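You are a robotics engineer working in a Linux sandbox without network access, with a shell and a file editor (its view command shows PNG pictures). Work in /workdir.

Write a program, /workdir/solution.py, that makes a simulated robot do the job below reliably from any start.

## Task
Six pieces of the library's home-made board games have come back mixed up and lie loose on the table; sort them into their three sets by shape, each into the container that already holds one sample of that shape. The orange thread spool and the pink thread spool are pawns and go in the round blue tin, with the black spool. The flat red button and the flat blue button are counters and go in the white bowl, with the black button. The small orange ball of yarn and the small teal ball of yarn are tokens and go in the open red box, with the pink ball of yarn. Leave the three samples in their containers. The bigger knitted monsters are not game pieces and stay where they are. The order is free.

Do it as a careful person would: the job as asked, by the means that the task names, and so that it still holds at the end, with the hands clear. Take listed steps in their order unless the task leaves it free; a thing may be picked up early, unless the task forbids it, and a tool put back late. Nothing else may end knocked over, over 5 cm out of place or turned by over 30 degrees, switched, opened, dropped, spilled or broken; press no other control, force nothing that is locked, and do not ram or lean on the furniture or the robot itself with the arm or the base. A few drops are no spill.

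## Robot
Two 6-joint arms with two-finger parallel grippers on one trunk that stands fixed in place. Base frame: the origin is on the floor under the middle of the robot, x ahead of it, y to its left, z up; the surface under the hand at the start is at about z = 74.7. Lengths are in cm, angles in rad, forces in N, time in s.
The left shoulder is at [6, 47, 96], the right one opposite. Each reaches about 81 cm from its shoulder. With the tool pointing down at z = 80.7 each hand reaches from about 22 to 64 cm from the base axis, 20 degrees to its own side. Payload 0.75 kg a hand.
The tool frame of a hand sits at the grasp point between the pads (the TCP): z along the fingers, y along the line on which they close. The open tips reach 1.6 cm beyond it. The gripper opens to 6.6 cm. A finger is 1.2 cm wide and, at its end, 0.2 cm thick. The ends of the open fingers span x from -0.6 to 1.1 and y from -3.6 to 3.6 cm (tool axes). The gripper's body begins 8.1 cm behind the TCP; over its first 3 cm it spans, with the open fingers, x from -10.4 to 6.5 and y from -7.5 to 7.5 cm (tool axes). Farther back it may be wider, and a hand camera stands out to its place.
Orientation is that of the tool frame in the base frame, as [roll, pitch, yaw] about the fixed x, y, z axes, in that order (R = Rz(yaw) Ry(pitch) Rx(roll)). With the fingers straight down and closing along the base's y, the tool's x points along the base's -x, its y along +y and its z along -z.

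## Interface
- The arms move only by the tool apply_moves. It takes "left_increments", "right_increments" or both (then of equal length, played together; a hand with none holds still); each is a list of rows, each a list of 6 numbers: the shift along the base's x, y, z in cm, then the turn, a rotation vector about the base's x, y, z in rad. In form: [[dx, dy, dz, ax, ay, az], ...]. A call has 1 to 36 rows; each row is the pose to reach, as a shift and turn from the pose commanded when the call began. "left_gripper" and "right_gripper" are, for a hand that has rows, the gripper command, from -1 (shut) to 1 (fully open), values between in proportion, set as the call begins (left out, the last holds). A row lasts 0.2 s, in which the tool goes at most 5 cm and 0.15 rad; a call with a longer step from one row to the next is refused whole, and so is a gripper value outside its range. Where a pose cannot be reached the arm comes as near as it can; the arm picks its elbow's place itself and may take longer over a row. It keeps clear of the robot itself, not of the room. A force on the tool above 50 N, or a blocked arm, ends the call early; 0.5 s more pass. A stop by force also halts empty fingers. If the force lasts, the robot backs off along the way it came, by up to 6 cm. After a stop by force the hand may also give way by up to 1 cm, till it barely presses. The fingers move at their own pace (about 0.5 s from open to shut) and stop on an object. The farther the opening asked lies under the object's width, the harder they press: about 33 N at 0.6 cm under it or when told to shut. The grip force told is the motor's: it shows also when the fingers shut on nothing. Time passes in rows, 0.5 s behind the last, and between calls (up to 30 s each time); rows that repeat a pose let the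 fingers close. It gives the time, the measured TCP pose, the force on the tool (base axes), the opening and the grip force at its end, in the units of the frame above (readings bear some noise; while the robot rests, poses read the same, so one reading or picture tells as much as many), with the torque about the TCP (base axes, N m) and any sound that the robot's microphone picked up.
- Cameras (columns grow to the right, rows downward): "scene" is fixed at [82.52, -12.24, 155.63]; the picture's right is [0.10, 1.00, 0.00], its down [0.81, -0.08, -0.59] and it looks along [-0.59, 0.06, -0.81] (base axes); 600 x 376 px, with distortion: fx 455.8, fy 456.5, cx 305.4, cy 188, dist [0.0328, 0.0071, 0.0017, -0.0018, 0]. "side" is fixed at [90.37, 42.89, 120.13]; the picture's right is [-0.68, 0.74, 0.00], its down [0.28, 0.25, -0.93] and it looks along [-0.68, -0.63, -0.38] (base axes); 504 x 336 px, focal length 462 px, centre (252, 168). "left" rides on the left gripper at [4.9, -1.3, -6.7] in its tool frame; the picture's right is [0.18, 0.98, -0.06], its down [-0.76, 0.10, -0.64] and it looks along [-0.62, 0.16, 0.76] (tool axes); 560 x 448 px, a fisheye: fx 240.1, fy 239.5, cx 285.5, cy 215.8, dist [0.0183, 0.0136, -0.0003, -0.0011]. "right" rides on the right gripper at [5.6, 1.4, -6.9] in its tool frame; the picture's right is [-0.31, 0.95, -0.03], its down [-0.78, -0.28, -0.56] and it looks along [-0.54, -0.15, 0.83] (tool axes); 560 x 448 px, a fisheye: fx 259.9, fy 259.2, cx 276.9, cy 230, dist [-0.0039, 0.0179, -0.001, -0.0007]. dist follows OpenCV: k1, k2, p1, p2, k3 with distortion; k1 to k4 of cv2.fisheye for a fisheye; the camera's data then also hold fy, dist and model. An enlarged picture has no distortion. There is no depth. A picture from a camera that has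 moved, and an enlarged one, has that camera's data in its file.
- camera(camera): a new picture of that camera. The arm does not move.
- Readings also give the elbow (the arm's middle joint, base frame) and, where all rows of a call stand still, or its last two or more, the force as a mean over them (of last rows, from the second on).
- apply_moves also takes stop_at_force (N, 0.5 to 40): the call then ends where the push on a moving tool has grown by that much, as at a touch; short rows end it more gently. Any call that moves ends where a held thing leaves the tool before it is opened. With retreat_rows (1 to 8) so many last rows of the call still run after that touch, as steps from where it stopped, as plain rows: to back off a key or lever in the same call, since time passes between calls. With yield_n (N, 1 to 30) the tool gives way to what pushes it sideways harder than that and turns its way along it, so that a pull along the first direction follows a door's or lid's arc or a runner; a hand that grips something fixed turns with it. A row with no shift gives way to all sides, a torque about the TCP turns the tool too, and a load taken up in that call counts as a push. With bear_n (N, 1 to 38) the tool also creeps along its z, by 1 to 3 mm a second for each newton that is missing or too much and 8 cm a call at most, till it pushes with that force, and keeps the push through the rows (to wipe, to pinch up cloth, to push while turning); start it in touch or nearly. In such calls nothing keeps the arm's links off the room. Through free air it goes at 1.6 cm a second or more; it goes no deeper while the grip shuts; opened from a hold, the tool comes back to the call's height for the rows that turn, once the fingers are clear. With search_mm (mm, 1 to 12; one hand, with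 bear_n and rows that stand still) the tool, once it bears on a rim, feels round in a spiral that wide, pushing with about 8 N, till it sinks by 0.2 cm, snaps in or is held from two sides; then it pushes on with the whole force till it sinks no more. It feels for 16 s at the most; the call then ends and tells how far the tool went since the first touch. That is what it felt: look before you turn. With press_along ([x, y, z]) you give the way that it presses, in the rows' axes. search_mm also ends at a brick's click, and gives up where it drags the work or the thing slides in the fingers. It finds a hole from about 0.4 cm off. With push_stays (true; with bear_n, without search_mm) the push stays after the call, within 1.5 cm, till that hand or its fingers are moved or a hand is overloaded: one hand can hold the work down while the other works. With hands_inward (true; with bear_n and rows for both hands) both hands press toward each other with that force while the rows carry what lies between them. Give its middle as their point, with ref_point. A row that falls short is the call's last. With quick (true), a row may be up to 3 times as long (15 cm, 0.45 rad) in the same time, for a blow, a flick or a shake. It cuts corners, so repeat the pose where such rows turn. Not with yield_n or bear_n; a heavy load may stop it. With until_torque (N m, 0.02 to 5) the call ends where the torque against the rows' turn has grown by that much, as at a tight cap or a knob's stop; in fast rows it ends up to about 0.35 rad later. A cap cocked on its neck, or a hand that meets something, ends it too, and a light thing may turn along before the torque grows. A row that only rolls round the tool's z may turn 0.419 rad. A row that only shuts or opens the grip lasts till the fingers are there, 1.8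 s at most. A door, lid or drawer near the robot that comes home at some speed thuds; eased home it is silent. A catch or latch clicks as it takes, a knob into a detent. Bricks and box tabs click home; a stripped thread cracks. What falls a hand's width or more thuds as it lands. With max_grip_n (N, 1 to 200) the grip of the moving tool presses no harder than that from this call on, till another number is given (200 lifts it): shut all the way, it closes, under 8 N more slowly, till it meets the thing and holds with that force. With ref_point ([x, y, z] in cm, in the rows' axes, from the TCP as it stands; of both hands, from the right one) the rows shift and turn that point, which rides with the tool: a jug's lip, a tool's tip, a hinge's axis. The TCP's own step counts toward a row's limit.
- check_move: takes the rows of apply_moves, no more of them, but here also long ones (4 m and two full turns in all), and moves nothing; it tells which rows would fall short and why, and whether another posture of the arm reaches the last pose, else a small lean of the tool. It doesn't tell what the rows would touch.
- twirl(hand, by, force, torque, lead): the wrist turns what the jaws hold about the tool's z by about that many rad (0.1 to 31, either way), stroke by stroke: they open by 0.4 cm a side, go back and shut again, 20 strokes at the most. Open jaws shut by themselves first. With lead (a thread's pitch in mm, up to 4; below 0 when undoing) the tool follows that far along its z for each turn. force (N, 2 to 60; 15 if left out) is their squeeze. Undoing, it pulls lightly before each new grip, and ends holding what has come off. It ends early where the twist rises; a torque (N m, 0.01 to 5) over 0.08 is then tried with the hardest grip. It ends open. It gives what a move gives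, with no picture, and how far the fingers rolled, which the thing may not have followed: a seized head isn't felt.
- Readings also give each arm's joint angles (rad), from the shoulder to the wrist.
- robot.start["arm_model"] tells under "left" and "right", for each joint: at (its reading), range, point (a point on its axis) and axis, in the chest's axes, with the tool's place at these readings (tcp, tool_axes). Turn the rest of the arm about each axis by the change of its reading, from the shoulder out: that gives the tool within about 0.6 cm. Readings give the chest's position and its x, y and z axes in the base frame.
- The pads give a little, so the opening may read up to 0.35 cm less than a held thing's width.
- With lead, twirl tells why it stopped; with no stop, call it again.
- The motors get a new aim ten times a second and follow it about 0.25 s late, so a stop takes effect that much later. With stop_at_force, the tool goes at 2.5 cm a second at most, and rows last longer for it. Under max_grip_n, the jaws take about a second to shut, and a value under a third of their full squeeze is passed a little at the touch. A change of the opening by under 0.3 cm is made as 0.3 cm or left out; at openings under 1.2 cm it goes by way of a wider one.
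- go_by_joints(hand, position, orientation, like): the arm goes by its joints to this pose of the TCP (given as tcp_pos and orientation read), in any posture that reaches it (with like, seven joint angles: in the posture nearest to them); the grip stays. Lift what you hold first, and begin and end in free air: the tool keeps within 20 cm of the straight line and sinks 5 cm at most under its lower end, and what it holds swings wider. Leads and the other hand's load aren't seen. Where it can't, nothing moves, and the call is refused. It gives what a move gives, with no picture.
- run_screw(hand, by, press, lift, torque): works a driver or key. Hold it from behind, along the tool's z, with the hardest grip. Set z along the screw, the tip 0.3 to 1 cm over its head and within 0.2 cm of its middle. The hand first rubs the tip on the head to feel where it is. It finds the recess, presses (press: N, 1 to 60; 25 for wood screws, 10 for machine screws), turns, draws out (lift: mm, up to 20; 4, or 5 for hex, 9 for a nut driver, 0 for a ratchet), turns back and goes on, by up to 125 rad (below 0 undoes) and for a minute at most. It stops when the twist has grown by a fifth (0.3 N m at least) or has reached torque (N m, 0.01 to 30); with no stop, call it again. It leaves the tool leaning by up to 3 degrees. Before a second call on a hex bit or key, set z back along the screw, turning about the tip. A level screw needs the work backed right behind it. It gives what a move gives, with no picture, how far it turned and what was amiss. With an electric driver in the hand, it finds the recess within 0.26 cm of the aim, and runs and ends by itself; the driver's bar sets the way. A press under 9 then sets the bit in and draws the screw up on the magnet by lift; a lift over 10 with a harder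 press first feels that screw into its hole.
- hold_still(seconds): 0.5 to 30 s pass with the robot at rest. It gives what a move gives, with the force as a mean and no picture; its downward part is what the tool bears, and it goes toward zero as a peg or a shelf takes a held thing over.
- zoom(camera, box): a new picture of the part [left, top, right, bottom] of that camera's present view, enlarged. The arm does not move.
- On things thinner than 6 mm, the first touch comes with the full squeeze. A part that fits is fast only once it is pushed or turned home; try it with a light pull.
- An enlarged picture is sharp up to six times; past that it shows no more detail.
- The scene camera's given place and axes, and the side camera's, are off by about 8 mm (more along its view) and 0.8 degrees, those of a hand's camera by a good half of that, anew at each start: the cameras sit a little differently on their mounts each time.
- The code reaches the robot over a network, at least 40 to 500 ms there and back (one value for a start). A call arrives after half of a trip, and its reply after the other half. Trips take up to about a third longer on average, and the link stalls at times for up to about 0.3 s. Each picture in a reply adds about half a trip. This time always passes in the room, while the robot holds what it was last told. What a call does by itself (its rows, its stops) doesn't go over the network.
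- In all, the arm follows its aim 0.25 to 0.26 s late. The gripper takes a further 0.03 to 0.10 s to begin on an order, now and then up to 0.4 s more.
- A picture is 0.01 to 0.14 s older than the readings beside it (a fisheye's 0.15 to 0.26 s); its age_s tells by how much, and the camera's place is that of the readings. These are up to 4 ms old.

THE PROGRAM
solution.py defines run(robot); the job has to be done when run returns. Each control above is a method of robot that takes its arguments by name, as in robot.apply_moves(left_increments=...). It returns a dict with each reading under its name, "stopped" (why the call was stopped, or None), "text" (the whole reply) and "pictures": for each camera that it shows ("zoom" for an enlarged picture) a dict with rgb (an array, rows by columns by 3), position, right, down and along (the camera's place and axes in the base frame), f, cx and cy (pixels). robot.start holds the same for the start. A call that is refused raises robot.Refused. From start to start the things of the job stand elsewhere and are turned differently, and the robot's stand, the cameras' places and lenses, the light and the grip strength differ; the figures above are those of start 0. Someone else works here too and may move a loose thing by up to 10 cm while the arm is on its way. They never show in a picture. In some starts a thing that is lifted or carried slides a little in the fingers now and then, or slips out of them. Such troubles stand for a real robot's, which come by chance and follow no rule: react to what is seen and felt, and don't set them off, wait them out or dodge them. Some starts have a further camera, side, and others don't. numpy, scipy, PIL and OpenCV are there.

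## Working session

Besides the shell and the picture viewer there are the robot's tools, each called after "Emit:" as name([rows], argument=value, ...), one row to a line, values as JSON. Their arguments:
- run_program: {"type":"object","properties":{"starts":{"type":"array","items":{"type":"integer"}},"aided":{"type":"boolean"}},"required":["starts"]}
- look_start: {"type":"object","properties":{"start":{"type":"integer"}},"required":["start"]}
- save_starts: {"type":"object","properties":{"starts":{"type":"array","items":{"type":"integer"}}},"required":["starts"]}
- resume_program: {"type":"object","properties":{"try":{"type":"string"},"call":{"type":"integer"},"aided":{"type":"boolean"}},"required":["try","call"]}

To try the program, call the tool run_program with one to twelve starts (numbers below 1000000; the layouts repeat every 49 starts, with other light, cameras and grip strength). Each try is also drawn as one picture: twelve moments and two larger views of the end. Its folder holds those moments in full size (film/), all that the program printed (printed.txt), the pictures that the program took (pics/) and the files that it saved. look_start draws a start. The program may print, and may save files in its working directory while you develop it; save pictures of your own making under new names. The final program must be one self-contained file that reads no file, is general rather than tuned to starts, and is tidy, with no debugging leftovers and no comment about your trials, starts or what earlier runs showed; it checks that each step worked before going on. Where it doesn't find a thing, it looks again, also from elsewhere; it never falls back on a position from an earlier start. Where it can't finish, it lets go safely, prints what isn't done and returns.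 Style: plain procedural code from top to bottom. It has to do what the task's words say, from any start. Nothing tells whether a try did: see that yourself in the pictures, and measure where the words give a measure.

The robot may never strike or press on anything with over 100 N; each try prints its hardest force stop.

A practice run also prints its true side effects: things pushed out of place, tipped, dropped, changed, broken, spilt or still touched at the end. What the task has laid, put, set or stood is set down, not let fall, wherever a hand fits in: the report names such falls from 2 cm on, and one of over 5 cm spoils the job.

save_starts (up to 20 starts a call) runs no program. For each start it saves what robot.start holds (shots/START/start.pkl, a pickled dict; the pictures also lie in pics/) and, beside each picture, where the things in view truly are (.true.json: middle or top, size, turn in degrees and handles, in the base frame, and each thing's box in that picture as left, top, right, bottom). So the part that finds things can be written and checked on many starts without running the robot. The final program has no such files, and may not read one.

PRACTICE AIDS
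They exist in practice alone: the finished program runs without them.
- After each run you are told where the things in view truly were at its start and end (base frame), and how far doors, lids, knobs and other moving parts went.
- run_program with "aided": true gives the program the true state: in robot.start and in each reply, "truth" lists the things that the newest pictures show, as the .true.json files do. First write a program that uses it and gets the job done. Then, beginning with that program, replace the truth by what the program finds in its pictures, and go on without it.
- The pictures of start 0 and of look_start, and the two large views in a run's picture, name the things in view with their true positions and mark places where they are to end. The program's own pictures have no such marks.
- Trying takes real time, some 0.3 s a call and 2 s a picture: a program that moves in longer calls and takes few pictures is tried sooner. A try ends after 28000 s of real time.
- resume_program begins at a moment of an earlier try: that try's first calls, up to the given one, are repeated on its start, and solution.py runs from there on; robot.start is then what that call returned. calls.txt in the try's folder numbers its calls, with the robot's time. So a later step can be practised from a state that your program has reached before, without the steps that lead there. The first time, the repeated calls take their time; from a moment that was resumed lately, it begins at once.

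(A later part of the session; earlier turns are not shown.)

View /tmp/m.png

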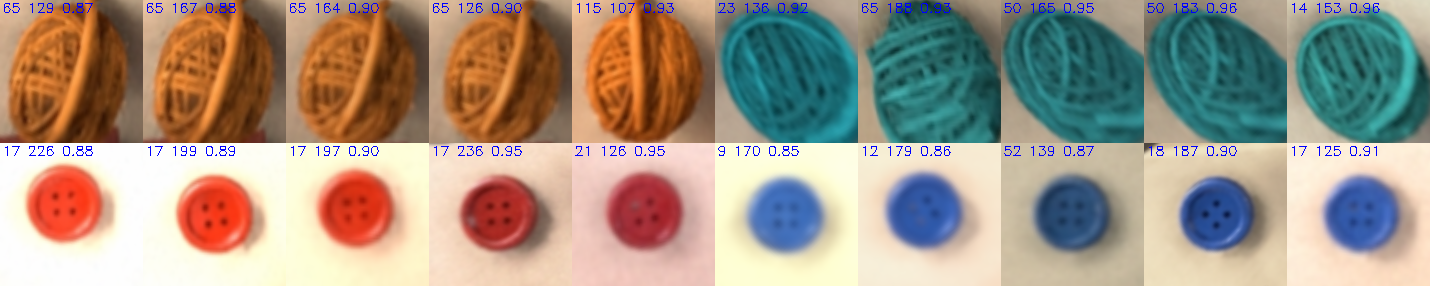

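```bash
cd /workdir && cat dev/build.sh && cat parts/a_head.py parts/b_cam.py parts/c_find.py
```

```text
cd /workdir; cat parts/*.py > dev/sol.py; cat dev/sol.py dev/suffix.py | sed "s/^_TRICK = ''/_TRICK = '$2'/" > dev/soldev.py
if [ "$1" = clean ]; then cp dev/sol.py solution.py; elif [ "$1" = dev ]; then cp dev/soldev.py solution.py; fi
"""Sort six loose game pieces by shape into the containers that hold their samples.

The hand cameras survey the table, which also calibrates the arms. Each piece is then
picked under visual control and set down in its container. A piece that no one arm can
both fetch and deliver is first set down where both arms reach. Units: cm, rad, N.
"""
import cv2
import numpy as np
from scipy import ndimage
from scipy.optimize import least_squares
from scipy.spatial.transform import Rotation

PIECES = ("orange spool", "pink spool", "orange ball", "teal ball", "red button", "blue button")
HOME = {"spool": "tin", "ball": "box", "button": "bowl"}
SAMPLE = {"tin": "black spool", "box": "pink ball", "bowl": "black button"}
RADIUS = {"spool": 1.45, "ball": 1.58, "button": 1.08}
HEIGHT = {"spool": 4.3, "ball": 2.9, "button": 0.35}
THREAD_RADIUS = 1.22
# Containers: range of the half width, and height over half width.
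CONTAINERS = {"box": (5.8, 7.0, 1.48), "tin": (7.0, 8.8, 0.865), "bowl": (4.8, 5.6, 0.815)}
FLOOR = {"box": 0.2, "tin": 0.3, "bowl": 0.75}
# How much higher than it has to the hand must hover to see a container's far rim past its load.
RIM_VIEW = {"box": 5.0, "tin": 1.0, "bowl": 0.0}
TABLE_GUESS = 75.0
# Hue range (degrees) and saturation range, in a picture balanced to TABLE_TINT.
COLOURS = {"red": (-20, 13, 0.47, 1), "pink": (-55, 4, 0.17, 0.62), "orange": (13, 45, 0.55, 1),
           "teal": (145, 202, 0.35, 1), "blue": (204, 248, 0.28, 1)}
FLANGE_SATURATION = {"pink": (0, 0.26), "orange": (0.15, 0.65), "black": (0.15, 0.65)}
TABLE_TINT = np.array([1.12, 1.0, 0.88])

# The hand frame has the tool's axes, and its origin midway between the fingertips.
TIP = np.array([0.35, 0.0, 1.6])
OPEN = 6.6
# Sections of a finger: z, least and greatest x, inner and outer y beyond half the opening.
FINGER = np.array([[0.0, -0.5, 0.5, 0.0, 0.3], [-4.1, -2.05, 1.3, 0.45, 2.35], [-4.9, -2.35, 1.5, 0.5, 2.6],
                   [-6.4, -2.95, 2.6, 0.6, 2.8], [-7.6, -2.3, 1.9, 0.7, 2.8], [-8.8, -2.3, 1.9, 0.7, 2.8]])
UP = np.array([0.0, 0.0, 1.0])

LEANS = (0.0, 0.12, 0.24, 0.36, 0.48)
GRASP_LEAN = {"spool": 0.48, "ball": 0.48, "button": 0.24}
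LEAN_COST = {"spool": 0.3, "ball": 0.5, "button": 1.5}
LEAN_CHANGE = {"spool": 0.0, "ball": 0.5, "button": 0.5}
GRIP_DEPTH = {"spool": 0.7, "ball": 0.75, "button": 0.1}
GRIP_FORCE = {"spool": 25, "ball": 7, "button": 25}
ROOMY = 3.0
JOINT_DRAG = 6.0
ARM_STIFFNESS = 20.0
MAX_SWING = 2.3
MAX_ATTEMPTS = 10


# ---------------------------------------------------------------- geometry

def unit(vector):
    return vector / (np.linalg.norm(vector) + 1e-9)


def heading(angle):
    """Horizontal unit vector(s) at the given angle(s)."""
    return np.stack([np.cos(angle), np.sin(angle), np.zeros_like(angle)], -1)


def circle(count):
    return heading(np.arange(count) * 2 * np.pi / count)


def turn(rotvec):
    return Rotation.from_rotvec(rotvec).as_matrix()


def flat_distance(a, b):
    return np.linalg.norm((np.asarray(a) - b)[..., :2], axis=-1)


def grid(centre, half, step):
    """Square of points around centre, at its height; axis 0 runs along x, axis 1 along y."""
    ticks = np.arange(-round(half / step), round(half / step) + 1) * step
    x, y = np.meshgrid(ticks, ticks, indexing="ij")
    return centre + np.stack([x, y, np.zeros_like(x)], -1)


def colour_of(name):
    return name.split()[0]


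def shape_of(name):
    return name.split()[1]


def lying(piece):
    """Whether a piece is a spool on its side; "axis" is then the heading of its axis."""
    return piece["axis"] is not None


def standing(piece):
    return shape_of(piece["name"]) == "spool" and not lying(piece)


def orientation(yaw, lean):
    """Hand with level jaws, its camera away from the heading yaw and its tips leaning toward it."""
    return turn([0, 0, yaw]) @ turn([0, -lean, 0]) @ np.diag([-1.0, 1.0, -1.0])


def finger_points(width, side):
    """Points on the surface of one finger, in the hand frame."""
    points = []
    for z in np.linspace(0, FINGER[-1, 0], 12):
        low, high, inner, outer = (np.interp(-z, -FINGER[:, 0], column) for column in FINGER.T[1:])
        points += [[x, side * (width / 2 + y), z] for x in (low, 0, high) for y in (inner, outer)]
    return np.array(points)


# ---------------------------------------------------------------- pictures

def project(view, points):
    """Pixels at which base frame points appear."""
    x, y, z = np.moveaxis((points - view["pos"]) @ view["axes"].T, -1, 0)
    k = view["dist"]
    if view["fisheye"]:
        off_axis = np.hypot(x, y) + 1e-9
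        angle = np.minimum(np.arctan2(off_axis, z), 1.7)
        scale = angle * np.polyval([k[3], k[2], k[1], k[0], 1], angle ** 2) / off_axis
        u, v = x * scale, y * scale
    else:
        x, y = np.clip([x, y] / np.maximum(z, 0.01), -1.5, 1.5)
        r2 = x * x + y * y
        scale = np.polyval([k[4], k[1], k[0], 1], r2)
        u = x * scale + 2 * k[2] * x * y + k[3] * (r2 + 2 * x * x)
        v = y * scale + 2 * k[3] * x * y + k[2] * (r2 + 2 * y * y)
    return np.stack([u, v], -1) * view["focal"] + view["centre"]


def on_plane(view, pixel, height):
    """Point at the given height that a pixel shows, or None for a ray that hardly descends."""
    (fx, fy), (cx, cy) = view["focal"], view["centre"]
    matrix = np.array([[fx, 0, cx], [0, fy, cy], [0, 0, 1]])
    undistort = cv2.fisheye.undistortPoints if view["fisheye"] else cv2.undistortPoints
    x, y = undistort(np.array([[pixel]], float), matrix, view["dist"])[0, 0]
    ray = unit(np.array([x, y, 1]) @ view["axes"])
    return view["pos"] + ray * (height - view["pos"][2]) / ray[2] if ray[2] < -0.33 else None


def sample(image, pixels):
    """Values of an image at a 2-D array of pixels; zero outside it."""
    return cv2.remap(np.asarray(image, np.float32), pixels.astype(np.float32), None, cv2.INTER_LINEAR)


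def colour_masks(rgb):
    """Hue, saturation and value of a picture, balanced on the table top, and a mask for each colour."""
    pixels = rgb.reshape(-1, 3)[::5]
    value = pixels.max(1)
    plain = (value < 0.98) & (pixels.min(1) > 0.55 * value) & (pixels[:, 0] > pixels[:, 2])
    plain &= value > 0.7 * np.percentile(value, 85)
    tint = np.median(pixels[plain], 0) if plain.sum() > 200 else TABLE_TINT
    gain = np.clip(TABLE_TINT * tint.mean() / tint, 0.88, 1.12).astype(np.float32)
    hue, saturation, value = cv2.split(cv2.cvtColor(rgb * gain, cv2.COLOR_RGB2HSV))
    hue = (hue + 90) % 360 - 90
    masks = {colour: (hue > low) & (hue <= high) & (saturation > pale) & (saturation <= strong) & (value > 0.07)
             for colour, (low, high, pale, strong) in COLOURS.items()}
    return {**masks, "grey": (saturation < 0.13) | ((hue > 180) & (hue < 260) & (saturation < 0.4)),
            "black": value < 0.25, "hue": hue, "saturation": saturation, "value": value}


def make_view(picture):
    """A picture with its camera and its colour masks; "clear" tells where it shows the room."""
    rgb = cv2.GaussianBlur(picture["rgb"].astype(np.float32) / 255, (0, 0), 0.7)
    return {**colour_masks(rgb), "rgb": rgb, "clear": np.pad(np.ones(np.subtract(rgb.shape[:2], 4), bool), 2),
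            "pos": np.array(picture["position"], float),
            "axes": np.array([picture["right"], picture["down"], picture["along"]], float),
            "focal": np.array([picture["f"], picture.get("fy", picture["f"])]),
            "centre": np.array([picture["cx"], picture["cy"]]) - 0.5,
            "dist": np.array(picture.get("dist", np.zeros(5)), float),
            "fisheye": picture.get("model") == "fisheye"}


def fit_mount(views, mount):
    """Shift a hand camera's place in the hand frame till the fingertips' outline fits its pictures."""
    brightness = np.log(np.max([view["rgb"].max(2) for view in views], 0) + 0.15)
    lens = {**views[0], **mount}
    cube = np.mgrid[-12:13, -12:13, -12:13].reshape(3, -1).T
    shift = np.zeros(3)
    for spacing, blur in ((0.13, 2.0), (0.025, 0.8)):
        image = cv2.GaussianBlur(brightness, (0, 0), blur)
        shifts = shift + cube * spacing
        contrast = 0
        for side in (-1, 1):
            tip, root = np.array([[[x, side * (lens["width"] / 2 + y), z]
                                   for x, y in ((high, outer), (high, inner), (low, inner))]
                                  for z, low, high, inner, outer in FINGER[:2]])
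            halfway = (tip + root) / 2
            for a, b in ((tip[1], tip[2]), (tip[0], halfway[0]), (tip[2], halfway[2])):
                first, last, middle = project(lens, np.array([a, b, halfway.mean(0)]))
                normal = unit((last - first)[::-1] * [1, -1])
                normal *= 1.5 * np.sign(normal @ (first - middle))
                pixels = project(lens, np.linspace(a, b, 10)[1:-1] - shifts[:, None])
                contrast += np.tanh(sample(image, pixels + normal) - sample(image, pixels - normal)).sum(1)
        shift = shifts[np.argmax(contrast)]
    return {"pos": mount["pos"] + shift, "axes": mount["axes"]}


def covered(view, points):
    """Mask of the pixels within the outline of some points."""
    outline = cv2.convexHull(project(view, points).astype(np.int32))
    return cv2.fillConvexPoly(np.zeros(view["clear"].shape, np.uint8), outline, 1) > 0


def past_the_hand(view, mount, load):
    """Mask of where a hand's camera sees past the fingers and their load."""
    y, x = np.indices(view["clear"].shape)
    clear = np.hypot(x - view["centre"][0], y - view["centre"][1]) < 0.475 * x.shape[1]
    for part in [finger_points(view["width"], side) for side in (-1, 1)] + ([] if load is None else [load]):
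        clear &= ~covered({**view, **mount}, part)
    return ndimage.binary_erosion(clear, iterations=2)


# ---------------------------------------------------------------- finding things

def coverage(view, mask, inner, outer):
    """For rows of points, how well the mask fills the inner ones and spares the outer ones."""
    shares = []
    for points in (inner, outer):
        pixels = project(view, points)
        clear = sample(view["clear"], pixels)
        shares.append((sample(mask, pixels) * clear).sum(1) / np.maximum(clear.sum(1), 0.6 * clear.shape[1]))
    return shares[0] - shares[1]


def slide_pattern(view, mask, inner, outer, seed):
    """Slide inner and outer points about a seed; returns the place of the best coverage, and its score."""
    places = grid(seed, 0.9, 0.9 / 8).reshape(-1, 1, 3)
    scores = coverage(view, mask, places + inner.reshape(-1, 3), places + outer.reshape(-1, 3))
    weights = np.maximum(scores - scores.max() + 0.08, 0)
    return weights @ places[:, 0] / weights.sum(), scores.max()


def fit_round(view, mask, shape, seed):
    """Fit the silhouette of a button or a ball near seed."""
    edge = circle(24) * (RADIUS[shape] + 0.03)
    if shape == "ball":
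        sight = unit(seed - view["pos"])
        across = unit(np.cross(sight, UP))
        edge = RADIUS[shape] * circle(24) @ [across, 0.95 * np.cross(sight, across), sight]
    inner, outer = np.vstack([edge * 0.88, edge * 0.72, edge[::2] * 0.45]), np.vstack([edge * 1.14, edge * 1.3])
    place, score = slide_pattern(view, mask, inner, outer, seed)
    return {"pos": place, "mark": place, "axis": None, "score": score}


def fit_lying(view, mask, seed):
    """Fit the thread of a spool on its side near seed. Unlike yarn, it is evenly bright along its axis."""
    sight, fits = unit(seed - view["pos"]), []
    for axis in np.arange(18) * np.pi / 18:
        along = heading(axis)
        across = unit(np.cross(sight, along))
        toward = np.cross(across, along)
        arc = THREAD_RADIUS * heading(np.linspace(-0.95, 0.95, 5)) @ [toward, across, along]
        line = np.outer(np.linspace(-1.25, 1.25, 7), along)
        inner = arc[:, None] + line
        outer = np.vstack([arc + 1.95 * along, arc - 1.95 * along, line + 1.55 * across, line - 1.55 * across])
        place, score = slide_pattern(view, mask, inner, outer, seed + along * (sight @ along) / (sight @ toward))
        value = sample(view["value"], project(view, place + inner))
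        uneven = np.mean(value.std(1) / (value.mean(1) + 0.05))
        fits.append({"pos": place, "mark": place, "axis": axis, "score": score - 2 * uneven})
    return max(fits, key=lambda fit: fit["score"])


def blob_seeds(view, mask, height, radius):
    """Places, at the given height, of blobs of roughly the given radius."""
    _, _, stats, centres = cv2.connectedComponentsWithStats(mask.astype(np.uint8))
    seeds = []
    for area, pixel in zip(stats[1:, cv2.CC_STAT_AREA], centres[1:]):
        place = on_plane(view, pixel, height) if area > 15 else None
        if place is not None:
            expected = np.pi * (radius * view["focal"][0] / np.linalg.norm(place - view["pos"])) ** 2
            if 0.2 < area / expected < 3:
                seeds.append(place)
    return seeds


def find_blobs(view, name, floor):
    """Sightings of a button, a ball or a lying spool that rests at the given height."""
    colour, shape = name.split()
    glint = 7 if shape == "spool" else 3
    mask = cv2.morphologyEx(view[colour].astype(np.float32), cv2.MORPH_CLOSE, np.ones((glint, glint)))
    if shape == "button":
        mask = ndimage.binary_fill_holes(mask).astype(np.float32)
    mask = cv2.morphologyEx(mask, cv2.MORPH_OPEN, np.ones((3, 3)))
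    middle = RADIUS[shape] if shape == "spool" else HEIGHT[shape] / 2
    return [{"name": name, **(fit_lying(view, mask, seed) if shape == "spool" else fit_round(view, mask, shape, seed))}
            for seed in blob_seeds(view, mask, floor + middle, RADIUS[shape])]


def dark_dots(view, centre, half, dot, ring):
    """Round dark spots in the plane of centre that stand out from the ring about them."""
    step = dot / 3
    points = grid(centre, half, step)
    pixels = project(view, points)
    value = cv2.GaussianBlur(sample(view["value"], pixels), (0, 0), 1.3)
    size = int(ring / step) + 1
    kernel = cv2.circle(np.zeros((2 * size + 1, 2 * size + 1), np.uint8), (size, size), size, 1)
    darkest, lightest = cv2.erode(value, kernel), cv2.dilate(value, kernel)
    clear = cv2.erode(sample(view["clear"], pixels), kernel) > 0.5
    smooth = cv2.GaussianBlur(value, (0, 0), 1.8)
    lowest = smooth == cv2.erode(smooth, np.ones((7, 7)))
    distinct = value < darkest * np.minimum(0.85, 1.6 * darkest / (lightest + 1e-6) - 0.15)
    return points[clear & lowest & distinct & (darkest > 0.12)]


def find_standing_spools(view, floor, centre, half):
    """Sightings of upright spools: the hole in the top, with coloured thread under it."""
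    found = []
    heights = HEIGHT["spool"] + np.linspace(-0.6, 0.8, 15)
    for hole in dark_dots(view, np.append(centre[:2], floor + HEIGHT["spool"]), half, 0.35, 0.75):
        ray = (hole - view["pos"]) / (view["pos"][2] - hole[2])
        slope = np.hypot(*ray[:2])
        hidden = 0.55 + 0.3 / max(slope, 0.01)
        flange = np.sort(sample(view["saturation"], project(view, hole + 0.8 * circle(12)[None]))[0])
        if not 0.13 < slope < 2.2 or flange[-2] - flange[1] > 0.32:
            continue
        facing = np.arctan2(-ray[1], -ray[0])
        side = THREAD_RADIUS * heading(facing + np.linspace(-0.9, 0.9, 7))
        beside = (RADIUS["spool"] + 0.4) * heading(facing + np.array([-1.5, 1.5]))
        inner, outer, tops = [], [], []
        for height in heights:
            top = view["pos"] + ray * (view["pos"][2] - floor - height)
            depths = np.linspace(hidden, height - 0.55, 6)[:, None, None] * UP
            foot = (side - np.array([height - 0.1, height + 0.2])[:, None, None] * UP).reshape(-1, 3)
            inner.append(top + (side - depths).reshape(-1, 3))
            outer.append(top + np.concatenate([(beside - depths).reshape(-1, 3), foot]))
            tops.append(top)
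        for colour, (pale, strong) in FLANGE_SATURATION.items():
            if pale <= np.median(flange) < strong:
                scores = coverage(view, view[colour], np.array(inner), np.array(outer))
                best = np.argmax(scores - 0.1 * (heights - HEIGHT["spool"]) ** 2)
                found.append({"name": colour + " spool", "pos": tops[best] - UP * heights[best] / 2,
                              "mark": hole, "axis": None, "score": scores[best]})
    return found


def alike(seen, other, reach):
    """Whether two sightings are of the same colour and within reach of each other."""
    return colour_of(seen["name"]) == colour_of(other["name"]) and flat_distance(seen["pos"], other["pos"]) < reach


def is_where_expected(seen, known):
    piece = known.get(seen["name"])
    return bool(piece) and flat_distance(seen["pos"], piece["pos"]) < 1.8 and lying(seen) == lying(piece)


def find_pieces(view, floor, centre, half, known):
    """All plausible sightings of pieces within half of centre, likeliest first; known holds their last places.

    Less evidence will do where a spool is known to be, as its thread may be hidden or in the shade."""
    candidates = find_standing_spools(view, floor, centre, half)
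    candidates += [seen for name in PIECES for seen in find_blobs(view, name, floor)
                   if flat_distance(seen["pos"], centre) < 1.2 * half
                   and seen["score"] > (0.3 if lying(seen) else 0.55)]
    candidates = [seen for seen in candidates
                  if seen["score"] > (0.45 if standing(seen) else 0.55) or is_where_expected(seen, known)]
    candidates.sort(key=lambda seen: -seen["score"] - 0.2 * standing(seen) - 0.05 * lying(seen)
                    - 2 * is_where_expected(seen, known))
    found, taken = [], []
    for seen in candidates:
        pixel = project(view, seen["pos"])
        apart = 1.2 * view["focal"][0] / np.linalg.norm(seen["pos"] - view["pos"])
        if is_where_expected(seen, known) or all(np.linalg.norm(other - pixel) > apart for other in taken):
            found.append(seen)
            taken.extend(project(view, seen["pos"] + np.outer([-1.5, 0, 1.5], UP) * standing(seen)))
    return found


def rim(kind, size, yaw):
    """Points of a container's rim from its middle, and their outward directions as angles."""
    angles = (np.arange(160) + 0.5) * 2 * np.pi / 160
    if kind != "box":
        return size * heading(angles), angles
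    normals = np.round(angles / (np.pi / 2)) * np.pi / 2
    return size * heading(angles + yaw) / np.cos(angles - normals)[:, None], normals + yaw


def unmix_box(view, box):
    """The light inside the red box is red: tell colours there by how they differ from the box's own."""
    opening = box["pos"] + UP * box["height"] + rim("box", box["size"] - 0.4, box["yaw"])[0]
    inside = covered(view, opening) & view["clear"]
    if inside.sum() > 500:
        hue = view["hue"][inside] - np.median(view["hue"][inside])
        view["orange"][inside] = (hue > 7) & (hue < 55) & (view["saturation"][inside] > 0.6)
        view["teal"][inside] = (hue > 60) & (hue < 230)
        view["pink"][inside] = view["red"][inside] = False


def edge_field(views, points, step):
    """Edges that the views show in a horizontal plane, as strength and doubled direction."""
    field, seen = 0j, 0
    for view in views:
        pixels = project(view, points)
        steep = flat_distance(points, view["pos"]) < 1.8 * (view["pos"][2] - points[0, 0, 2])
        clear = cv2.erode(sample(view["clear"], pixels), np.ones((3, 3))) * steep
        along_x, along_y = np.gradient(np.log(sample(view["rgb"], pixels) + 0.1), step, axis=(0, 1))
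        edges = ((along_x + 1j * along_y) ** 2).sum(2)
        field = field + clear * edges / (np.abs(edges) + 0.15)
        seen = seen + clear
    return field, seen


def find_container(views, kind, table, centre, half, step, sizes=None, yaws=None):
    """Best fit of a container's rim, with the right colour inside it, within half of centre."""
    low, high, ratio = CONTAINERS[kind]
    if sizes is None:
        sizes = np.arange(low, high + 0.01, step * 0.7)
    if yaws is None:
        yaws = np.arange(0, np.pi / 2, step / 5) if kind == "box" else [0.0]
    margin = int(1.45 * high / step) + 2
    inside = (slice(margin, -margin),) * 2
    best = {"score": -1}
    for size in sizes:
        points = grid(np.append(centre[:2], table + size * ratio), half + margin * step, step)
        field, seen = edge_field(views, points, step)
        tinted, shown = 0, 1e-3
        for view in views:
            pixels = project(view, points)
            clear = sample(view["clear"], pixels)
            tinted = tinted + sample(view["red" if kind == "box" else "grey"], pixels) * clear
            shown = shown + clear
        window = (int(1.4 * size / step) | 1,) * 2
        colour = (cv2.blur(tinted, window) / cv2.blur(shown, window))[inside]
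        layers = [cv2.GaussianBlur(layer.astype(np.float32), (0, 0), 0.8) for layer in (field.real, field.imag, seen)]
        for yaw in yaws:
            offsets, normals = rim(kind, size, yaw)
            bins = (np.arange(-margin, margin + 2) - 0.5) * step
            sums = [cv2.filter2D(layer, -1, np.histogram2d(*offsets.T[:2], bins, weights=weights)[0])[inside]
                    for layer, weights in zip(layers, (np.cos(2 * normals), np.sin(2 * normals), None))]
            scores = (sums[0] + sums[1]) / (sums[2] + 0.25 * len(normals)) * np.clip(0.2 + 1.3 * colour, 0, 1)
            cell = np.unravel_index(np.argmax(scores), scores.shape)
            if scores[cell] > best["score"]:
                best = {"kind": kind, "pos": np.append(points[inside][cell][:2], table), "size": size,
                        "height": size * ratio, "yaw": yaw, "score": scores[cell]}
    return best
```

```bash
cd /workdir && cat parts/d_arm.py parts/e_look.py
```

```text
# ---------------------------------------------------------------- arms

def make_arm(start, hand):
    """What is known of an arm. "error" holds its joints' offsets and a shift of its base."""
    model = start["arm_model"][hand]
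    points = np.array(model["point"]) + start["chest position"]
    tcp = np.array(model["tcp"]) + start["chest position"]
    shoulder, elbow, wrist = points[[1, 3, 5]]
    pos, rot = read_pose(start, hand)
    view = make_view(start["pictures"][hand])
    mount = {"pos": (view["pos"] - pos) @ rot, "axes": view["axes"] @ rot}
    forward = (elbow - shoulder) @ unit((wrist - shoulder) * [1, 1, 0])
    upper_tilt = np.arctan2(forward, elbow[2] - shoulder[2])
    return {"hand": hand, "axes": np.array(model["axis"]), "points": points, "angles": np.array(model["at"]),
            "shoulder": shoulder, "upper": np.linalg.norm(elbow - shoulder), "fore": np.linalg.norm(wrist - elbow),
            "wrist": -TIP - UP * np.linalg.norm(tcp - wrist),
            "tilt limit": upper_tilt + model["range"][1][1] - model["at"][1],
            "given mount": mount, "mount": mount, "error": np.zeros(9), "load": None}


def read_pose(reading, hand):
    rot = Rotation.from_euler("xyz", reading[hand + "_orientation"]).as_matrix()
    return np.array(reading[hand + "_tcp_pos"]) + rot @ TIP, rot


def jacobian(arm, reading):
    """How each entry of the arm's error shifts and turns the hand in the posture that was read."""
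    tip = read_pose(reading, arm["hand"])[0]
    rot, shift, rows = np.eye(3), np.zeros(3), []
    for axis, point, angle in zip(arm["axes"], arm["points"], reading[arm["hand"] + "_joint angles"] - arm["angles"]):
        if axis.any():
            rows.append(np.append(np.cross(rot @ axis, tip - rot @ point - shift), rot @ axis))
            joint = turn(axis * angle)
            rot, shift = rot @ joint, shift + rot @ (point - joint @ point)
    return np.vstack([rows, np.eye(3, 6)])


def pose(world, arm):
    """Best estimate of where the hand truly is."""
    pos, rot = read_pose(world["reading"], arm["hand"])
    error = arm["error"] @ jacobian(arm, world["reading"])
    return pos + error[:3], turn(error[3:]) @ rot


def jaw_width(world, arm):
    return world["reading"][arm["hand"] + "_width"]


def bearing(arm, pos):
    return np.arctan2(pos[1] - arm["shoulder"][1], pos[0] - arm["shoulder"][0])


def reach_margin(arm, pos, rot):
    """Roughly how many cm the arm has to spare at one or many poses; negative if out of reach.

    The wrist has to stay bent downward, since it flips over when it is stretched."""
    wrist = pos + rot @ arm["wrist"] - arm["shoulder"] - arm["error"][6:]
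    out, length = np.hypot(wrist[..., 0], wrist[..., 1]), np.linalg.norm(wrist, axis=-1)
    cosine = (arm["upper"] ** 2 + length ** 2 - arm["fore"] ** 2) / (2 * arm["upper"] * length)
    tilt = np.arctan2(out, wrist[..., 2]) - np.arccos(np.clip(cosine, -1, 1))
    fore_out = (out - arm["upper"] * np.sin(tilt)) / arm["fore"]
    fore_up = (wrist[..., 2] - arm["upper"] * np.cos(tilt)) / arm["fore"]
    tool_out, tool_up = (rot[..., :2, 2] * wrist[..., :2]).sum(-1) / out, rot[..., 2, 2]
    bend = np.arccos(np.clip(tool_out * fore_out + tool_up * fore_up, -1, 1))
    downward = tool_out * fore_up - tool_up * fore_out
    return np.min([arm["upper"] + arm["fore"] - 1.3 - length, 15 * (arm["tilt limit"] - 0.03 - tilt),
                   15 * (2.1 - bend), 15 * (downward - 0.27), out - 16], 0)


def leaned_into_reach(arm, pos, rot, spare=0.0):
    """The pose, with the tips leaning away from the shoulder or toward it as far as the reach demands."""
    angles = sorted(np.arange(-25, 45) * 0.02, key=abs)
    options = turn(np.outer(angles, heading(bearing(arm, pos) - np.pi / 2))) @ rot
    return pos, options[np.argmax(np.minimum(reach_margin(arm, pos, options), spare))]


def move(world, arm, path, width=None, step=3.0, rest=1, **options):
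    """Lead the hand through the poses of path; width sets the jaws. False if it was stopped or lost its load."""
    hand = arm["hand"]
    read_pos, read_rot = read_pose(world["reading"], hand)
    true_pos, true_rot = pose(world, arm)
    rows = [(read_pos - read_rot @ TIP, read_rot)]
    for pos, rot in path:
        rot = read_rot @ true_rot.T @ rot
        last_tcp, last_rot = rows[-1]
        shift = pos + read_pos - true_pos - rot @ TIP - last_tcp
        rotvec = Rotation.from_matrix(rot @ last_rot.T).as_rotvec()
        count = int(max(np.linalg.norm(shift) / step, np.linalg.norm(rotvec) / 0.14)) + 1
        rows += [(last_tcp + shift * part, turn(rotvec * part) @ last_rot) for part in np.arange(1, count + 1) / count]
    rows += rows[-1:] * rest
    for first in range(0, len(rows) - 1, 36):
        tcp, rot = rows[first]
        order = {hand + "_increments": [np.append(p - tcp, Rotation.from_matrix(r @ rot.T).as_rotvec()).tolist()
                                        for p, r in rows[first + 1:first + 37]]}
        if width is not None:
            order[hand + "_gripper"] = float(np.clip(2 * width / OPEN - 1, -1, 1))
        try:
            world["reading"] = world["robot"].apply_moves(**order, **options)
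        except world["robot"].Refused:
            return False
        if world["reading"]["stopped"] or (arm["load"] is not None and not holding(world, arm)):
            return False
    return True


def shift_hand(world, arm, shift, **options):
    pos, rot = pose(world, arm)
    return move(world, arm, [(pos + shift, rot)], **options)


def set_jaws(world, arm, width):
    return move(world, arm, [], width=width, rest=4)


def grip(world, arm, shape):
    """Shut the jaws with a force that suits the shape. True if something is between them."""
    move(world, arm, [], width=0.0, rest=7, max_grip_n=GRIP_FORCE[shape])
    return holding(world, arm)


def holding(world, arm):
    return jaw_width(world, arm) > 0.2


def settle(world, arm, pos, rot, tolerance=0.2):
    """Go straight to a nearby pose and correct for the joints' lag. True if the hand got there."""
    for _ in range(3):
        if not move(world, arm, [(pos, rot)], step=1.5):
            return False
        miss = pose(world, arm)[0] - pos
        if np.linalg.norm(miss * [1, 1, 0.6]) < tolerance:
            break
    return np.linalg.norm(miss) < 1.2


def touch_down(world, arm, depth):
    """Lower the hand till more than the joints' friction holds it up, and ease off. True if it touched."""
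    start, rot = pose(world, arm)
    height, stalled, drag = start[2], 0, JOINT_DRAG
    while start[2] - height < depth and move(world, arm, [(np.append(start[:2], height - 0.3), rot)]):
        push = world["reading"][arm["hand"] + "_force"][2]
        before, height = height, pose(world, arm)[0][2]
        stalled = stalled + 1 if before - height < 0.12 else 0
        if stalled > 3 or push > drag + (2.5 if stalled else 8):
            return shift_hand(world, arm, UP * np.clip((push - 3) / ARM_STIFFNESS, 0.25 * stalled, 1.0), rest=0)
        if not stalled:
            drag = np.clip(push, drag, 2 * JOINT_DRAG)
    return False


# ---------------------------------------------------------------- clearance

def hand_points(arm, width):
    """Points on the underside of the hand: fingers, rail, housing and camera."""
    def plate(xs, ys, z):
        return [[x, y, z] for x in xs for y in ys]

    x, y, z = arm["mount"]["pos"]
    return np.vstack([finger_points(width, -1), finger_points(width, 1),
                      plate((-2.4, 0, 2.0), np.linspace(-7.5, 7.5, 11), -8.8),
                      plate((-3.8, 3.0), np.linspace(-7.5, 7.5, 7), -11.2),
                      plate(np.linspace(-10.8, -4, 6), (-2.4, 0, 2.4), -11.0),
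                      plate((x - 0.7, x + 0.7), (y - 0.9, y + 0.9), z + 0.3),
                      plate((2.5, x + 1.5), (y - 0.9, y + 0.9), z - 1.0)])


def piece_points(piece):
    """Points on the underside of a piece, from its middle."""
    shape = shape_of(piece["name"])
    ring = RADIUS[shape] * circle(12)
    if lying(piece):
        along, across = heading(piece["axis"]), heading(piece["axis"] + np.pi / 2)
        end = ring[:, :1] * across + ring[:, 1:2] * UP
        return np.vstack([end + side * along * HEIGHT[shape] / 2 for side in (-1, 1)])
    if shape == "ball":
        return np.vstack([ring, 0.7 * (ring - UP * HEIGHT[shape] / 2), -UP * HEIGHT[shape] / 2])
    return np.vstack([ring + side * UP * HEIGHT[shape] / 2 for side in (-1, 1)])


def outside(container, points):
    """How far points lie outside a container's rim, seen from above."""
    local = (points - container["pos"]) @ turn(UP * container["yaw"])[:, :2]
    if container["kind"] != "box":
        return np.linalg.norm(local, axis=-1) - container["size"]
    beyond = np.abs(local) - container["size"]
    return np.linalg.norm(np.maximum(beyond, 0), axis=-1) + np.minimum(beyond.max(-1), 0)


def container_at(world, pos):
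    return next((kind for kind, container in world["containers"].items() if outside(container, pos) < -0.5), None)


def obstacles(world, ignore=None):
    """The containers and, as upright cylinders, the pieces."""
    things = list(world["containers"].values())
    for name, piece in world["pieces"].items():
        shape = shape_of(name)
        radius, half = (2.5, RADIUS[shape]) if lying(piece) else (RADIUS[shape], HEIGHT[shape] / 2)
        if name != ignore:
            things.append({"kind": shape, "pos": piece["pos"], "size": radius, "height": half, "yaw": 0.0})
    return things


def top_of(thing):
    return thing["pos"][2] + thing["height"]


def clearance(things, points, within=None):
    """Least distance, up to ROOMY, from each set of points to the things; it holds for a descent, too.

    The points have to keep to the inside of the container named by within."""
    gaps = np.full(len(points), ROOMY)
    for thing in things:
        low = points[:, points[..., 2].min(0) < top_of(thing) + ROOMY]
        away, above = outside(thing, low), low[..., 2] - top_of(thing)
        if thing["kind"] == within:
            away = -away - 0.2 - (0.22 * np.minimum(above, 0) ** 2 if within == "bowl" else 0)
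        gap = np.hypot(np.maximum(away, 0), np.maximum(above, 0)) + np.minimum(np.maximum(away, above), 0)
        gaps = np.minimum(gaps, gap.min(-1, initial=ROOMY))
    return gaps


def safe_height(world, arm, pos, rot):
    """Height of the fingertips at which the hand and its load pass over everything near pos."""
    points = hand_points(arm, OPEN)
    if arm["load"] is not None:
        points = np.vstack([hand_points(arm, jaw_width(world, arm)), arm["load"]])
    points = points @ rot.T
    height = world["table"] + (7.0 if arm["load"] is None else 2.5) - points[:, 2].min()
    for thing in obstacles(world):
        height = np.max((top_of(thing) + 1.8 - points[:, 2])[outside(thing, points + pos) < 2.5], initial=height)
    return height


def route(world, start, end):
    """Points along a short way from start to end that passes round, not over, other containers."""
    others = [container for container in world["containers"].values()
              if min(outside(container, start), outside(container, end)) > 0]
    across = unit(np.cross(end - start, UP))
    best, least = None, np.inf
    for part in (0.5, 0.25, 0.75):
        for offset in (0, 3, -3, 6, -6, 9, -9, 12, -12):
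            via = start + (end - start) * part + across * offset
            way = np.vstack([np.linspace(a, b, int(flat_distance(a, b) / 2.5) + 2)[1:]
                             for a, b in ((start, via), (via, end))])
            cost = flat_distance(start, via) + flat_distance(via, end)
            cost += sum(3 * np.clip(2.5 - outside(container, way), 0, 3).sum() for container in others)
            if cost < least - 0.01:
                best, least = way, cost
    return best


def travel(world, arm, pos, yaw, lean, width=None):
    """Rise clear of things, cross over to pos and come down on it. True if nothing stopped the hand."""
    start, rot = pose(world, arm)
    ahead = bearing(arm, start)
    start_yaw = ahead + (np.arctan2(-rot[0, 1], rot[1, 1]) - ahead + np.pi) % (2 * np.pi) - np.pi
    start_lean = np.arcsin(rot[:, 2] @ heading(start_yaw))
    if arm["load"] is None:
        way = np.linspace(start, pos, int(max(flat_distance(start, pos) / 3.3, abs(yaw - start_yaw) / 0.25)) + 2)
    else:
        way = np.vstack([start, route(world, start, pos)])
        way[1:-1, 2] = 0
    rots = [rot] + [orientation(*angles) for angles in np.linspace([start_yaw, start_lean], [yaw, lean], len(way))[1:]]
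    heights = [safe_height(world, arm, point, rot) + 1.5 for point, rot in zip(way, rots)]
    heights = np.maximum(ndimage.maximum_filter1d(heights, 3), way[:, 2])
    heights[-2:] = np.maximum(heights[-2:], pos[2] + 2)
    way[:, 2] = heights
    path = [leaned_into_reach(arm, point, rot, 1.0) for point, rot in zip(way, rots)]
    if heights[0] > start[2] + 3 and not move(world, arm, path[:1], step=2.0, rest=0):
        return False
    return (move(world, arm, path, width, step=4.0 if arm["load"] is None else 3.0, rest=0)
            and move(world, arm, [leaned_into_reach(arm, pos, rots[-1], 0.6)], step=2.0, rest=2))


def park(world, arm):
    """Put the hand high up in front of its own shoulder."""
    pos = np.append(arm["shoulder"][:2] + [27, 0], world["table"] + 27)
    if np.linalg.norm(pose(world, arm)[0] - pos) > 8:
        travel(world, arm, pos, 0.0, 0.0)


def make_room(world, arm):
    for other in world["arms"]:
        if other is not arm:
            park(world, other)


# ---------------------------------------------------------------- looking

def placed(view, error, mount=None):
    """The view with its camera's pose corrected for the error of its arm, or of its fixed stand."""
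    pos, rot = view["read pose"]
    error = error @ view["jacobian"]
    pos, rot = pos + error[:3], turn(error[3:]) @ rot
    if mount is None:
        return {**view, "pos": pos, "axes": rot.T}
    return {**view, "pos": pos + rot @ mount["pos"], "axes": mount["axes"] @ rot.T}


def corrected(world, view):
    """The view under the present calibration."""
    arm = view["arm"]
    if arm is None:
        return placed(view, world["fixed"][view["camera"]])
    return {**placed(view, arm["error"], arm["mount"]), "clear": past_the_hand(view, arm["mount"], arm["load"])}


def take_view(world, camera, picture=None):
    view = make_view(picture or world["robot"].camera(camera=camera)["pictures"][camera])
    arm = next((arm for arm in world["arms"] if arm["hand"] == camera), None)
    view.update({"camera": camera, "arm": arm, "read pose": (view["pos"], view["axes"].T), "jacobian": np.eye(6)})
    if arm:
        rot = view["axes"].T @ arm["given mount"]["axes"]
        view.update({"read pose": (view["pos"] - rot @ arm["given mount"]["pos"], rot),
                     "jacobian": jacobian(arm, world["reading"]), "width": jaw_width(world, arm)})
    return corrected(world, view)


def view_from_above(world, arm, target, distance, swing=0.0):
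    """Move the hand so that its camera has a free view of target, and take a picture."""
    yaw, lean = bearing(arm, target) + swing, 0.1
    target = np.append(target[:2], world["table"])
    target = target - heading(bearing(arm, target)) * max(flat_distance(target, arm["shoulder"]) - 62, 0)
    pos = target - orientation(yaw, lean) @ (arm["mount"]["pos"] + distance * unit(np.array([-0.2, 0, 1])))
    make_room(world, arm)
    travel(world, arm, pos, yaw, lean, OPEN)
    return take_view(world, arm["hand"])


def agreed_sightings(sightings, spread):
    """For each name, the group of (view, sighting) pairs that agree best on its place."""
    groups = {}
    for name in {seen["name"] for _, seen in sightings}:
        same = [pair for pair in sightings if pair[1]["name"] == name]
        options = [[pair for pair in same if flat_distance(pair[1]["pos"], seen["pos"]) < spread
                    and lying(pair[1]) == lying(seen)] for _, seen in same]
        support = [sum((seen["score"] - 0.5) ** 2 / (1 + 9 * lying(seen)) for _, seen in group) for group in options]
        groups[name] = options[np.argmax(support)]
    return groups


def calibrate(world, views, centre, spread):
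    """Fit the arms' and cameras' errors and the table's height so that all views agree on the pieces."""
    sightings = [(view, seen) for view in views for seen in find_pieces(view, world["table"], centre, 42, {})
                 if not lying(seen) and seen["score"] > 0.65]
    groups = sorted(agreed_sightings(sightings, spread).items())
    marks = np.array([np.median([seen["mark"] for _, seen in group], 0) - UP * world["table"] for _, group in groups])
    observed = []
    for view in views:
        pairs = [(index, project(view, seen["mark"])) for index, (_, group) in enumerate(groups)
                 for other, seen in group if other is view]
        if pairs:
            observed.append((view, [index for index, _ in pairs], np.array([pixel for _, pixel in pairs])))
    if not observed:
        return
    doubt = {"table": [2.0],
             "marks": np.ravel([[10, 10, 0.05 * HEIGHT[shape_of(name)]] for name, _ in groups])}
    for camera in world["fixed"]:
        doubt[camera] = [0.9] * 3 + [0.012] * 3
    for arm in world["arms"]:
        doubt[arm["hand"]] = [0.014] * 3 + [0.06] * 3 + [1.0] * 3 + [0.008] * 3
    ends = np.cumsum([len(sigmas) for sigmas in doubt.values()])
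    scale = np.concatenate(list(doubt.values()))

    def unpack(x):
        return dict(zip(doubt, np.split(x * scale, ends)))

    def mount_of(arm, values):
        rot = turn(values[arm["hand"]][9:])
        return {"pos": rot @ arm["fitted mount"]["pos"], "axes": arm["fitted mount"]["axes"] @ rot.T}

    def residuals(x):
        values = unpack(x)
        points = marks + values["marks"].reshape(-1, 3) + UP * (TABLE_GUESS + values["table"])
        misses = []
        for view, indices, pixels in observed:
            mount = view["arm"] and mount_of(view["arm"], values)
            misses.append((project(placed(view, values[view["camera"]][:9], mount), points[indices]) - pixels).ravel())
        misses = np.concatenate(misses) / 0.7
        return np.append(misses / (1 + (misses / 2) ** 2) ** 0.3, x)

    values = unpack(least_squares(residuals, np.zeros(len(scale)), max_nfev=60).x)
    world["table"] = TABLE_GUESS + values["table"][0]
    for camera in world["fixed"]:
        world["fixed"][camera] = values[camera]
    for arm in world["arms"]:
        arm.update(error=values[arm["hand"]][:9], mount=mount_of(arm, values))


def locate_container(world, kind, views, centre, half):
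    """Find a container within half of centre and note it, with what lies in it. True if it was seen."""
    old = world["containers"].get(kind)
    rough = find_container(views, kind, world["table"], centre, half, 0.4, old and [old["size"]])
    if rough["score"] < (0.2 if old and flat_distance(rough["pos"], old["pos"]) < 1.5 else 0.33):
        return False
    sizes = [old["size"]] if old else rough["size"] + np.linspace(-0.3, 0.3, 7)
    yaws = rough["yaw"] + np.linspace(-0.08, 0.08, 9) if kind == "box" else None
    new = find_container(views, kind, world["table"], rough["pos"], 0.75, 0.15, sizes, yaws)
    if old:
        for piece in world["pieces"].values():
            if container_at(world, piece["pos"]) == kind:
                piece["pos"] = piece["pos"] + new["pos"] - old["pos"]
    else:
        name = SAMPLE[kind]
        middle = new["pos"] + UP * (FLOOR[kind] + HEIGHT[shape_of(name)] / 2)
        world["pieces"][name] = {"name": name, "pos": middle, "axis": None}
    world["containers"][kind] = new
    return True


def survey(world):
    """Find the work in the first pictures, then look it over with the hands and calibrate on it."""
    views = [take_view(world, camera, picture) for camera, picture in world["robot"].start["pictures"].items()]
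    ahead = np.mean([arm["shoulder"] for arm in world["arms"]], 0) + [45, 0, 0]
    places = [max((find_container([view], kind, world["table"], ahead, 100, 0.6) for view in views),
                  key=lambda fit: fit["score"])["pos"] for kind in ("box", "tin")]
    centre = world["centre"] = np.mean(places, 0)
    sightings = [(view, seen) for view in views for seen in find_pieces(view, world["table"], centre, 32, {})
                 if not lying(seen) and seen["name"] in PIECES]
    places += [group[0][1]["pos"] for _, group in sorted(agreed_sightings(sightings, 6).items())]
    limit = max(68, flat_distance(places, nearest_arm(world, centre)["shoulder"]).min() + 1)
    world["arms"] = [arm for arm in world["arms"] if flat_distance(places, arm["shoulder"]).min() < limit]
    views = []
    for arm in world["arms"]:
        near = [place for place in places if flat_distance(place, arm["shoulder"]) < limit]
        near.sort(key=lambda place: flat_distance(place, arm["shoulder"]))
        stations = [0.75 * near[round(index)] + 0.25 * np.mean(near, 0) for index in np.linspace(0, len(near) - 1, 6)]
        own = [view_from_above(world, arm, station, distance, swing) for station, distance, swing
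               in zip(stations, (33, 24, 33, 26, 34, 26), (0.0, 0.5, -0.5, 0.0, 0.4, -0.3))]
        arm["mount"] = arm["fitted mount"] = fit_mount(own, arm["given mount"])
        views += own
        park(world, arm)
    views += [take_view(world, camera) for camera in world["fixed"]]
    for spread in (7.0, 1.5):
        calibrate(world, [corrected(world, view) for view in views], centre, spread)
    views = [corrected(world, view) for view in views]
    for kind in CONTAINERS:
        locate_container(world, kind, views, centre, 35)
    sightings = [(view, seen) for view in views for seen in find_pieces(view, world["table"], centre, 42, {})]
    for name, group in agreed_sightings(sightings, 1.5).items():
        best = max((seen for _, seen in group), key=lambda seen: seen["score"])
        if name in PIECES and (len(group) > 1 or best["score"] > 0.7):
            world["pieces"][name] = {**best, "pos": np.median([seen["pos"] for _, seen in group], 0)}
    world["decoys"] = [seen for _, seen in sightings
                       if not any(alike(seen, piece, 5.0) for piece in world["pieces"].values())
                       and sum(alike(seen, other, 2.0) for _, other in sightings) > 1
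                       and container_at(world, seen["pos"]) is None]
    world["on table"] = [centre] + [piece["pos"] for piece in world["pieces"].values()]


def resting_place(world, view, pos, floor):
    """A sighting made for a floor of that height, moved along its ray onto the floor that is under it."""
    ray = (pos - view["pos"]) / (pos[2] - view["pos"][2])
    inside = [pos + ray * (FLOOR[kind] - floor) for kind in world["containers"]
              if container_at(world, pos + ray * (FLOOR[kind] - floor)) == kind]
    return inside[0] if inside else pos - ray * floor


def has_moved(world, view, seen, wanted):
    """Whether a sighting away from a piece's known place is that piece, and not something like it."""
    name, pos = seen["name"], seen["pos"]
    others = [piece for piece in world["pieces"].values() if piece["name"] != name]
    if (name not in PIECES or any(alike(seen, other, 2.0) for other in others)
            or any(alike(seen, other, 3.0) for other in world["decoys"])):
        return False
    around = project(view, pos + np.array([2.2 * circle(12), 1.5 * circle(12) + 3 * UP * lying(seen)]))
    cut_off = sample(view["clear"], around).min() < 0.5
    far = flat_distance(pos, world["pieces"].get(name, seen)["pos"]) > 12
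    astray = container_at(world, pos) not in (None, HOME[shape_of(name)])
    if name == wanted:
        return seen["score"] > (0.9 if cut_off or far or astray else 0.75)
    return name in unsorted(world) and not (lying(seen) or far or astray) and seen["score"] > (0.9 if cut_off else 0.85)


def note_pieces(world, view, centre, wanted=None):
    """Update the pieces' places from a hand's view near centre. True if it shows the wanted one."""
    floor = FLOOR.get(container_at(world, centre), 0.0)
    pieces, shown = world["pieces"], set()
    if "box" in world["containers"]:
        unmix_box(view, world["containers"]["box"])
    for seen in find_pieces(view, world["table"] + floor, centre, 15, pieces):
        name, seen["pos"] = seen["name"], resting_place(world, view, seen["pos"], floor)
        if name in shown or name == world["held"] or unit(view["pos"] - seen["pos"])[2] < 0.6:
            continue
        if is_where_expected(seen, pieces) or has_moved(world, view, seen, wanted):
            shown.add(name)
            if seen["score"] > 0.7 or flat_distance(seen["pos"], pieces[name]["pos"]) > 0.8:
                pieces[name] = seen
    return wanted in shown


def nearest_arm(world, pos):
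    return min(world["arms"], key=lambda arm: flat_distance(pos, arm["shoulder"]))


def search_stations(world, last):
    """Places to look at for a lost thing: where it was last, round there, then all over the work."""
    stations = [last, last, *(last + 11 * circle(4)), *(world["centre"] + 24 * circle(8))]
    return [(nearest_arm(world, station), station, (0.0, 0.9, -0.5)[index % 3])
            for index, station in enumerate(stations)
            if 24 < flat_distance(station, nearest_arm(world, station)["shoulder"]) < 78]


def search_piece(world, name, last):
    """Look for a piece from several places. True if it was found."""
    for arm, station, swing in search_stations(world, last):
        if note_pieces(world, view_from_above(world, arm, station, 25, swing), station, name):
            return True
    return False


def search_container(world, kind):
    """Look for a container from several places. True if it was found."""
    last = world["containers"][kind]["pos"] if kind in world["containers"] else world["centre"]
    return any(locate_container(world, kind, [view_from_above(world, arm, station, 33, swing)], station, 20)
               for arm, station, swing in search_stations(world, last))
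```

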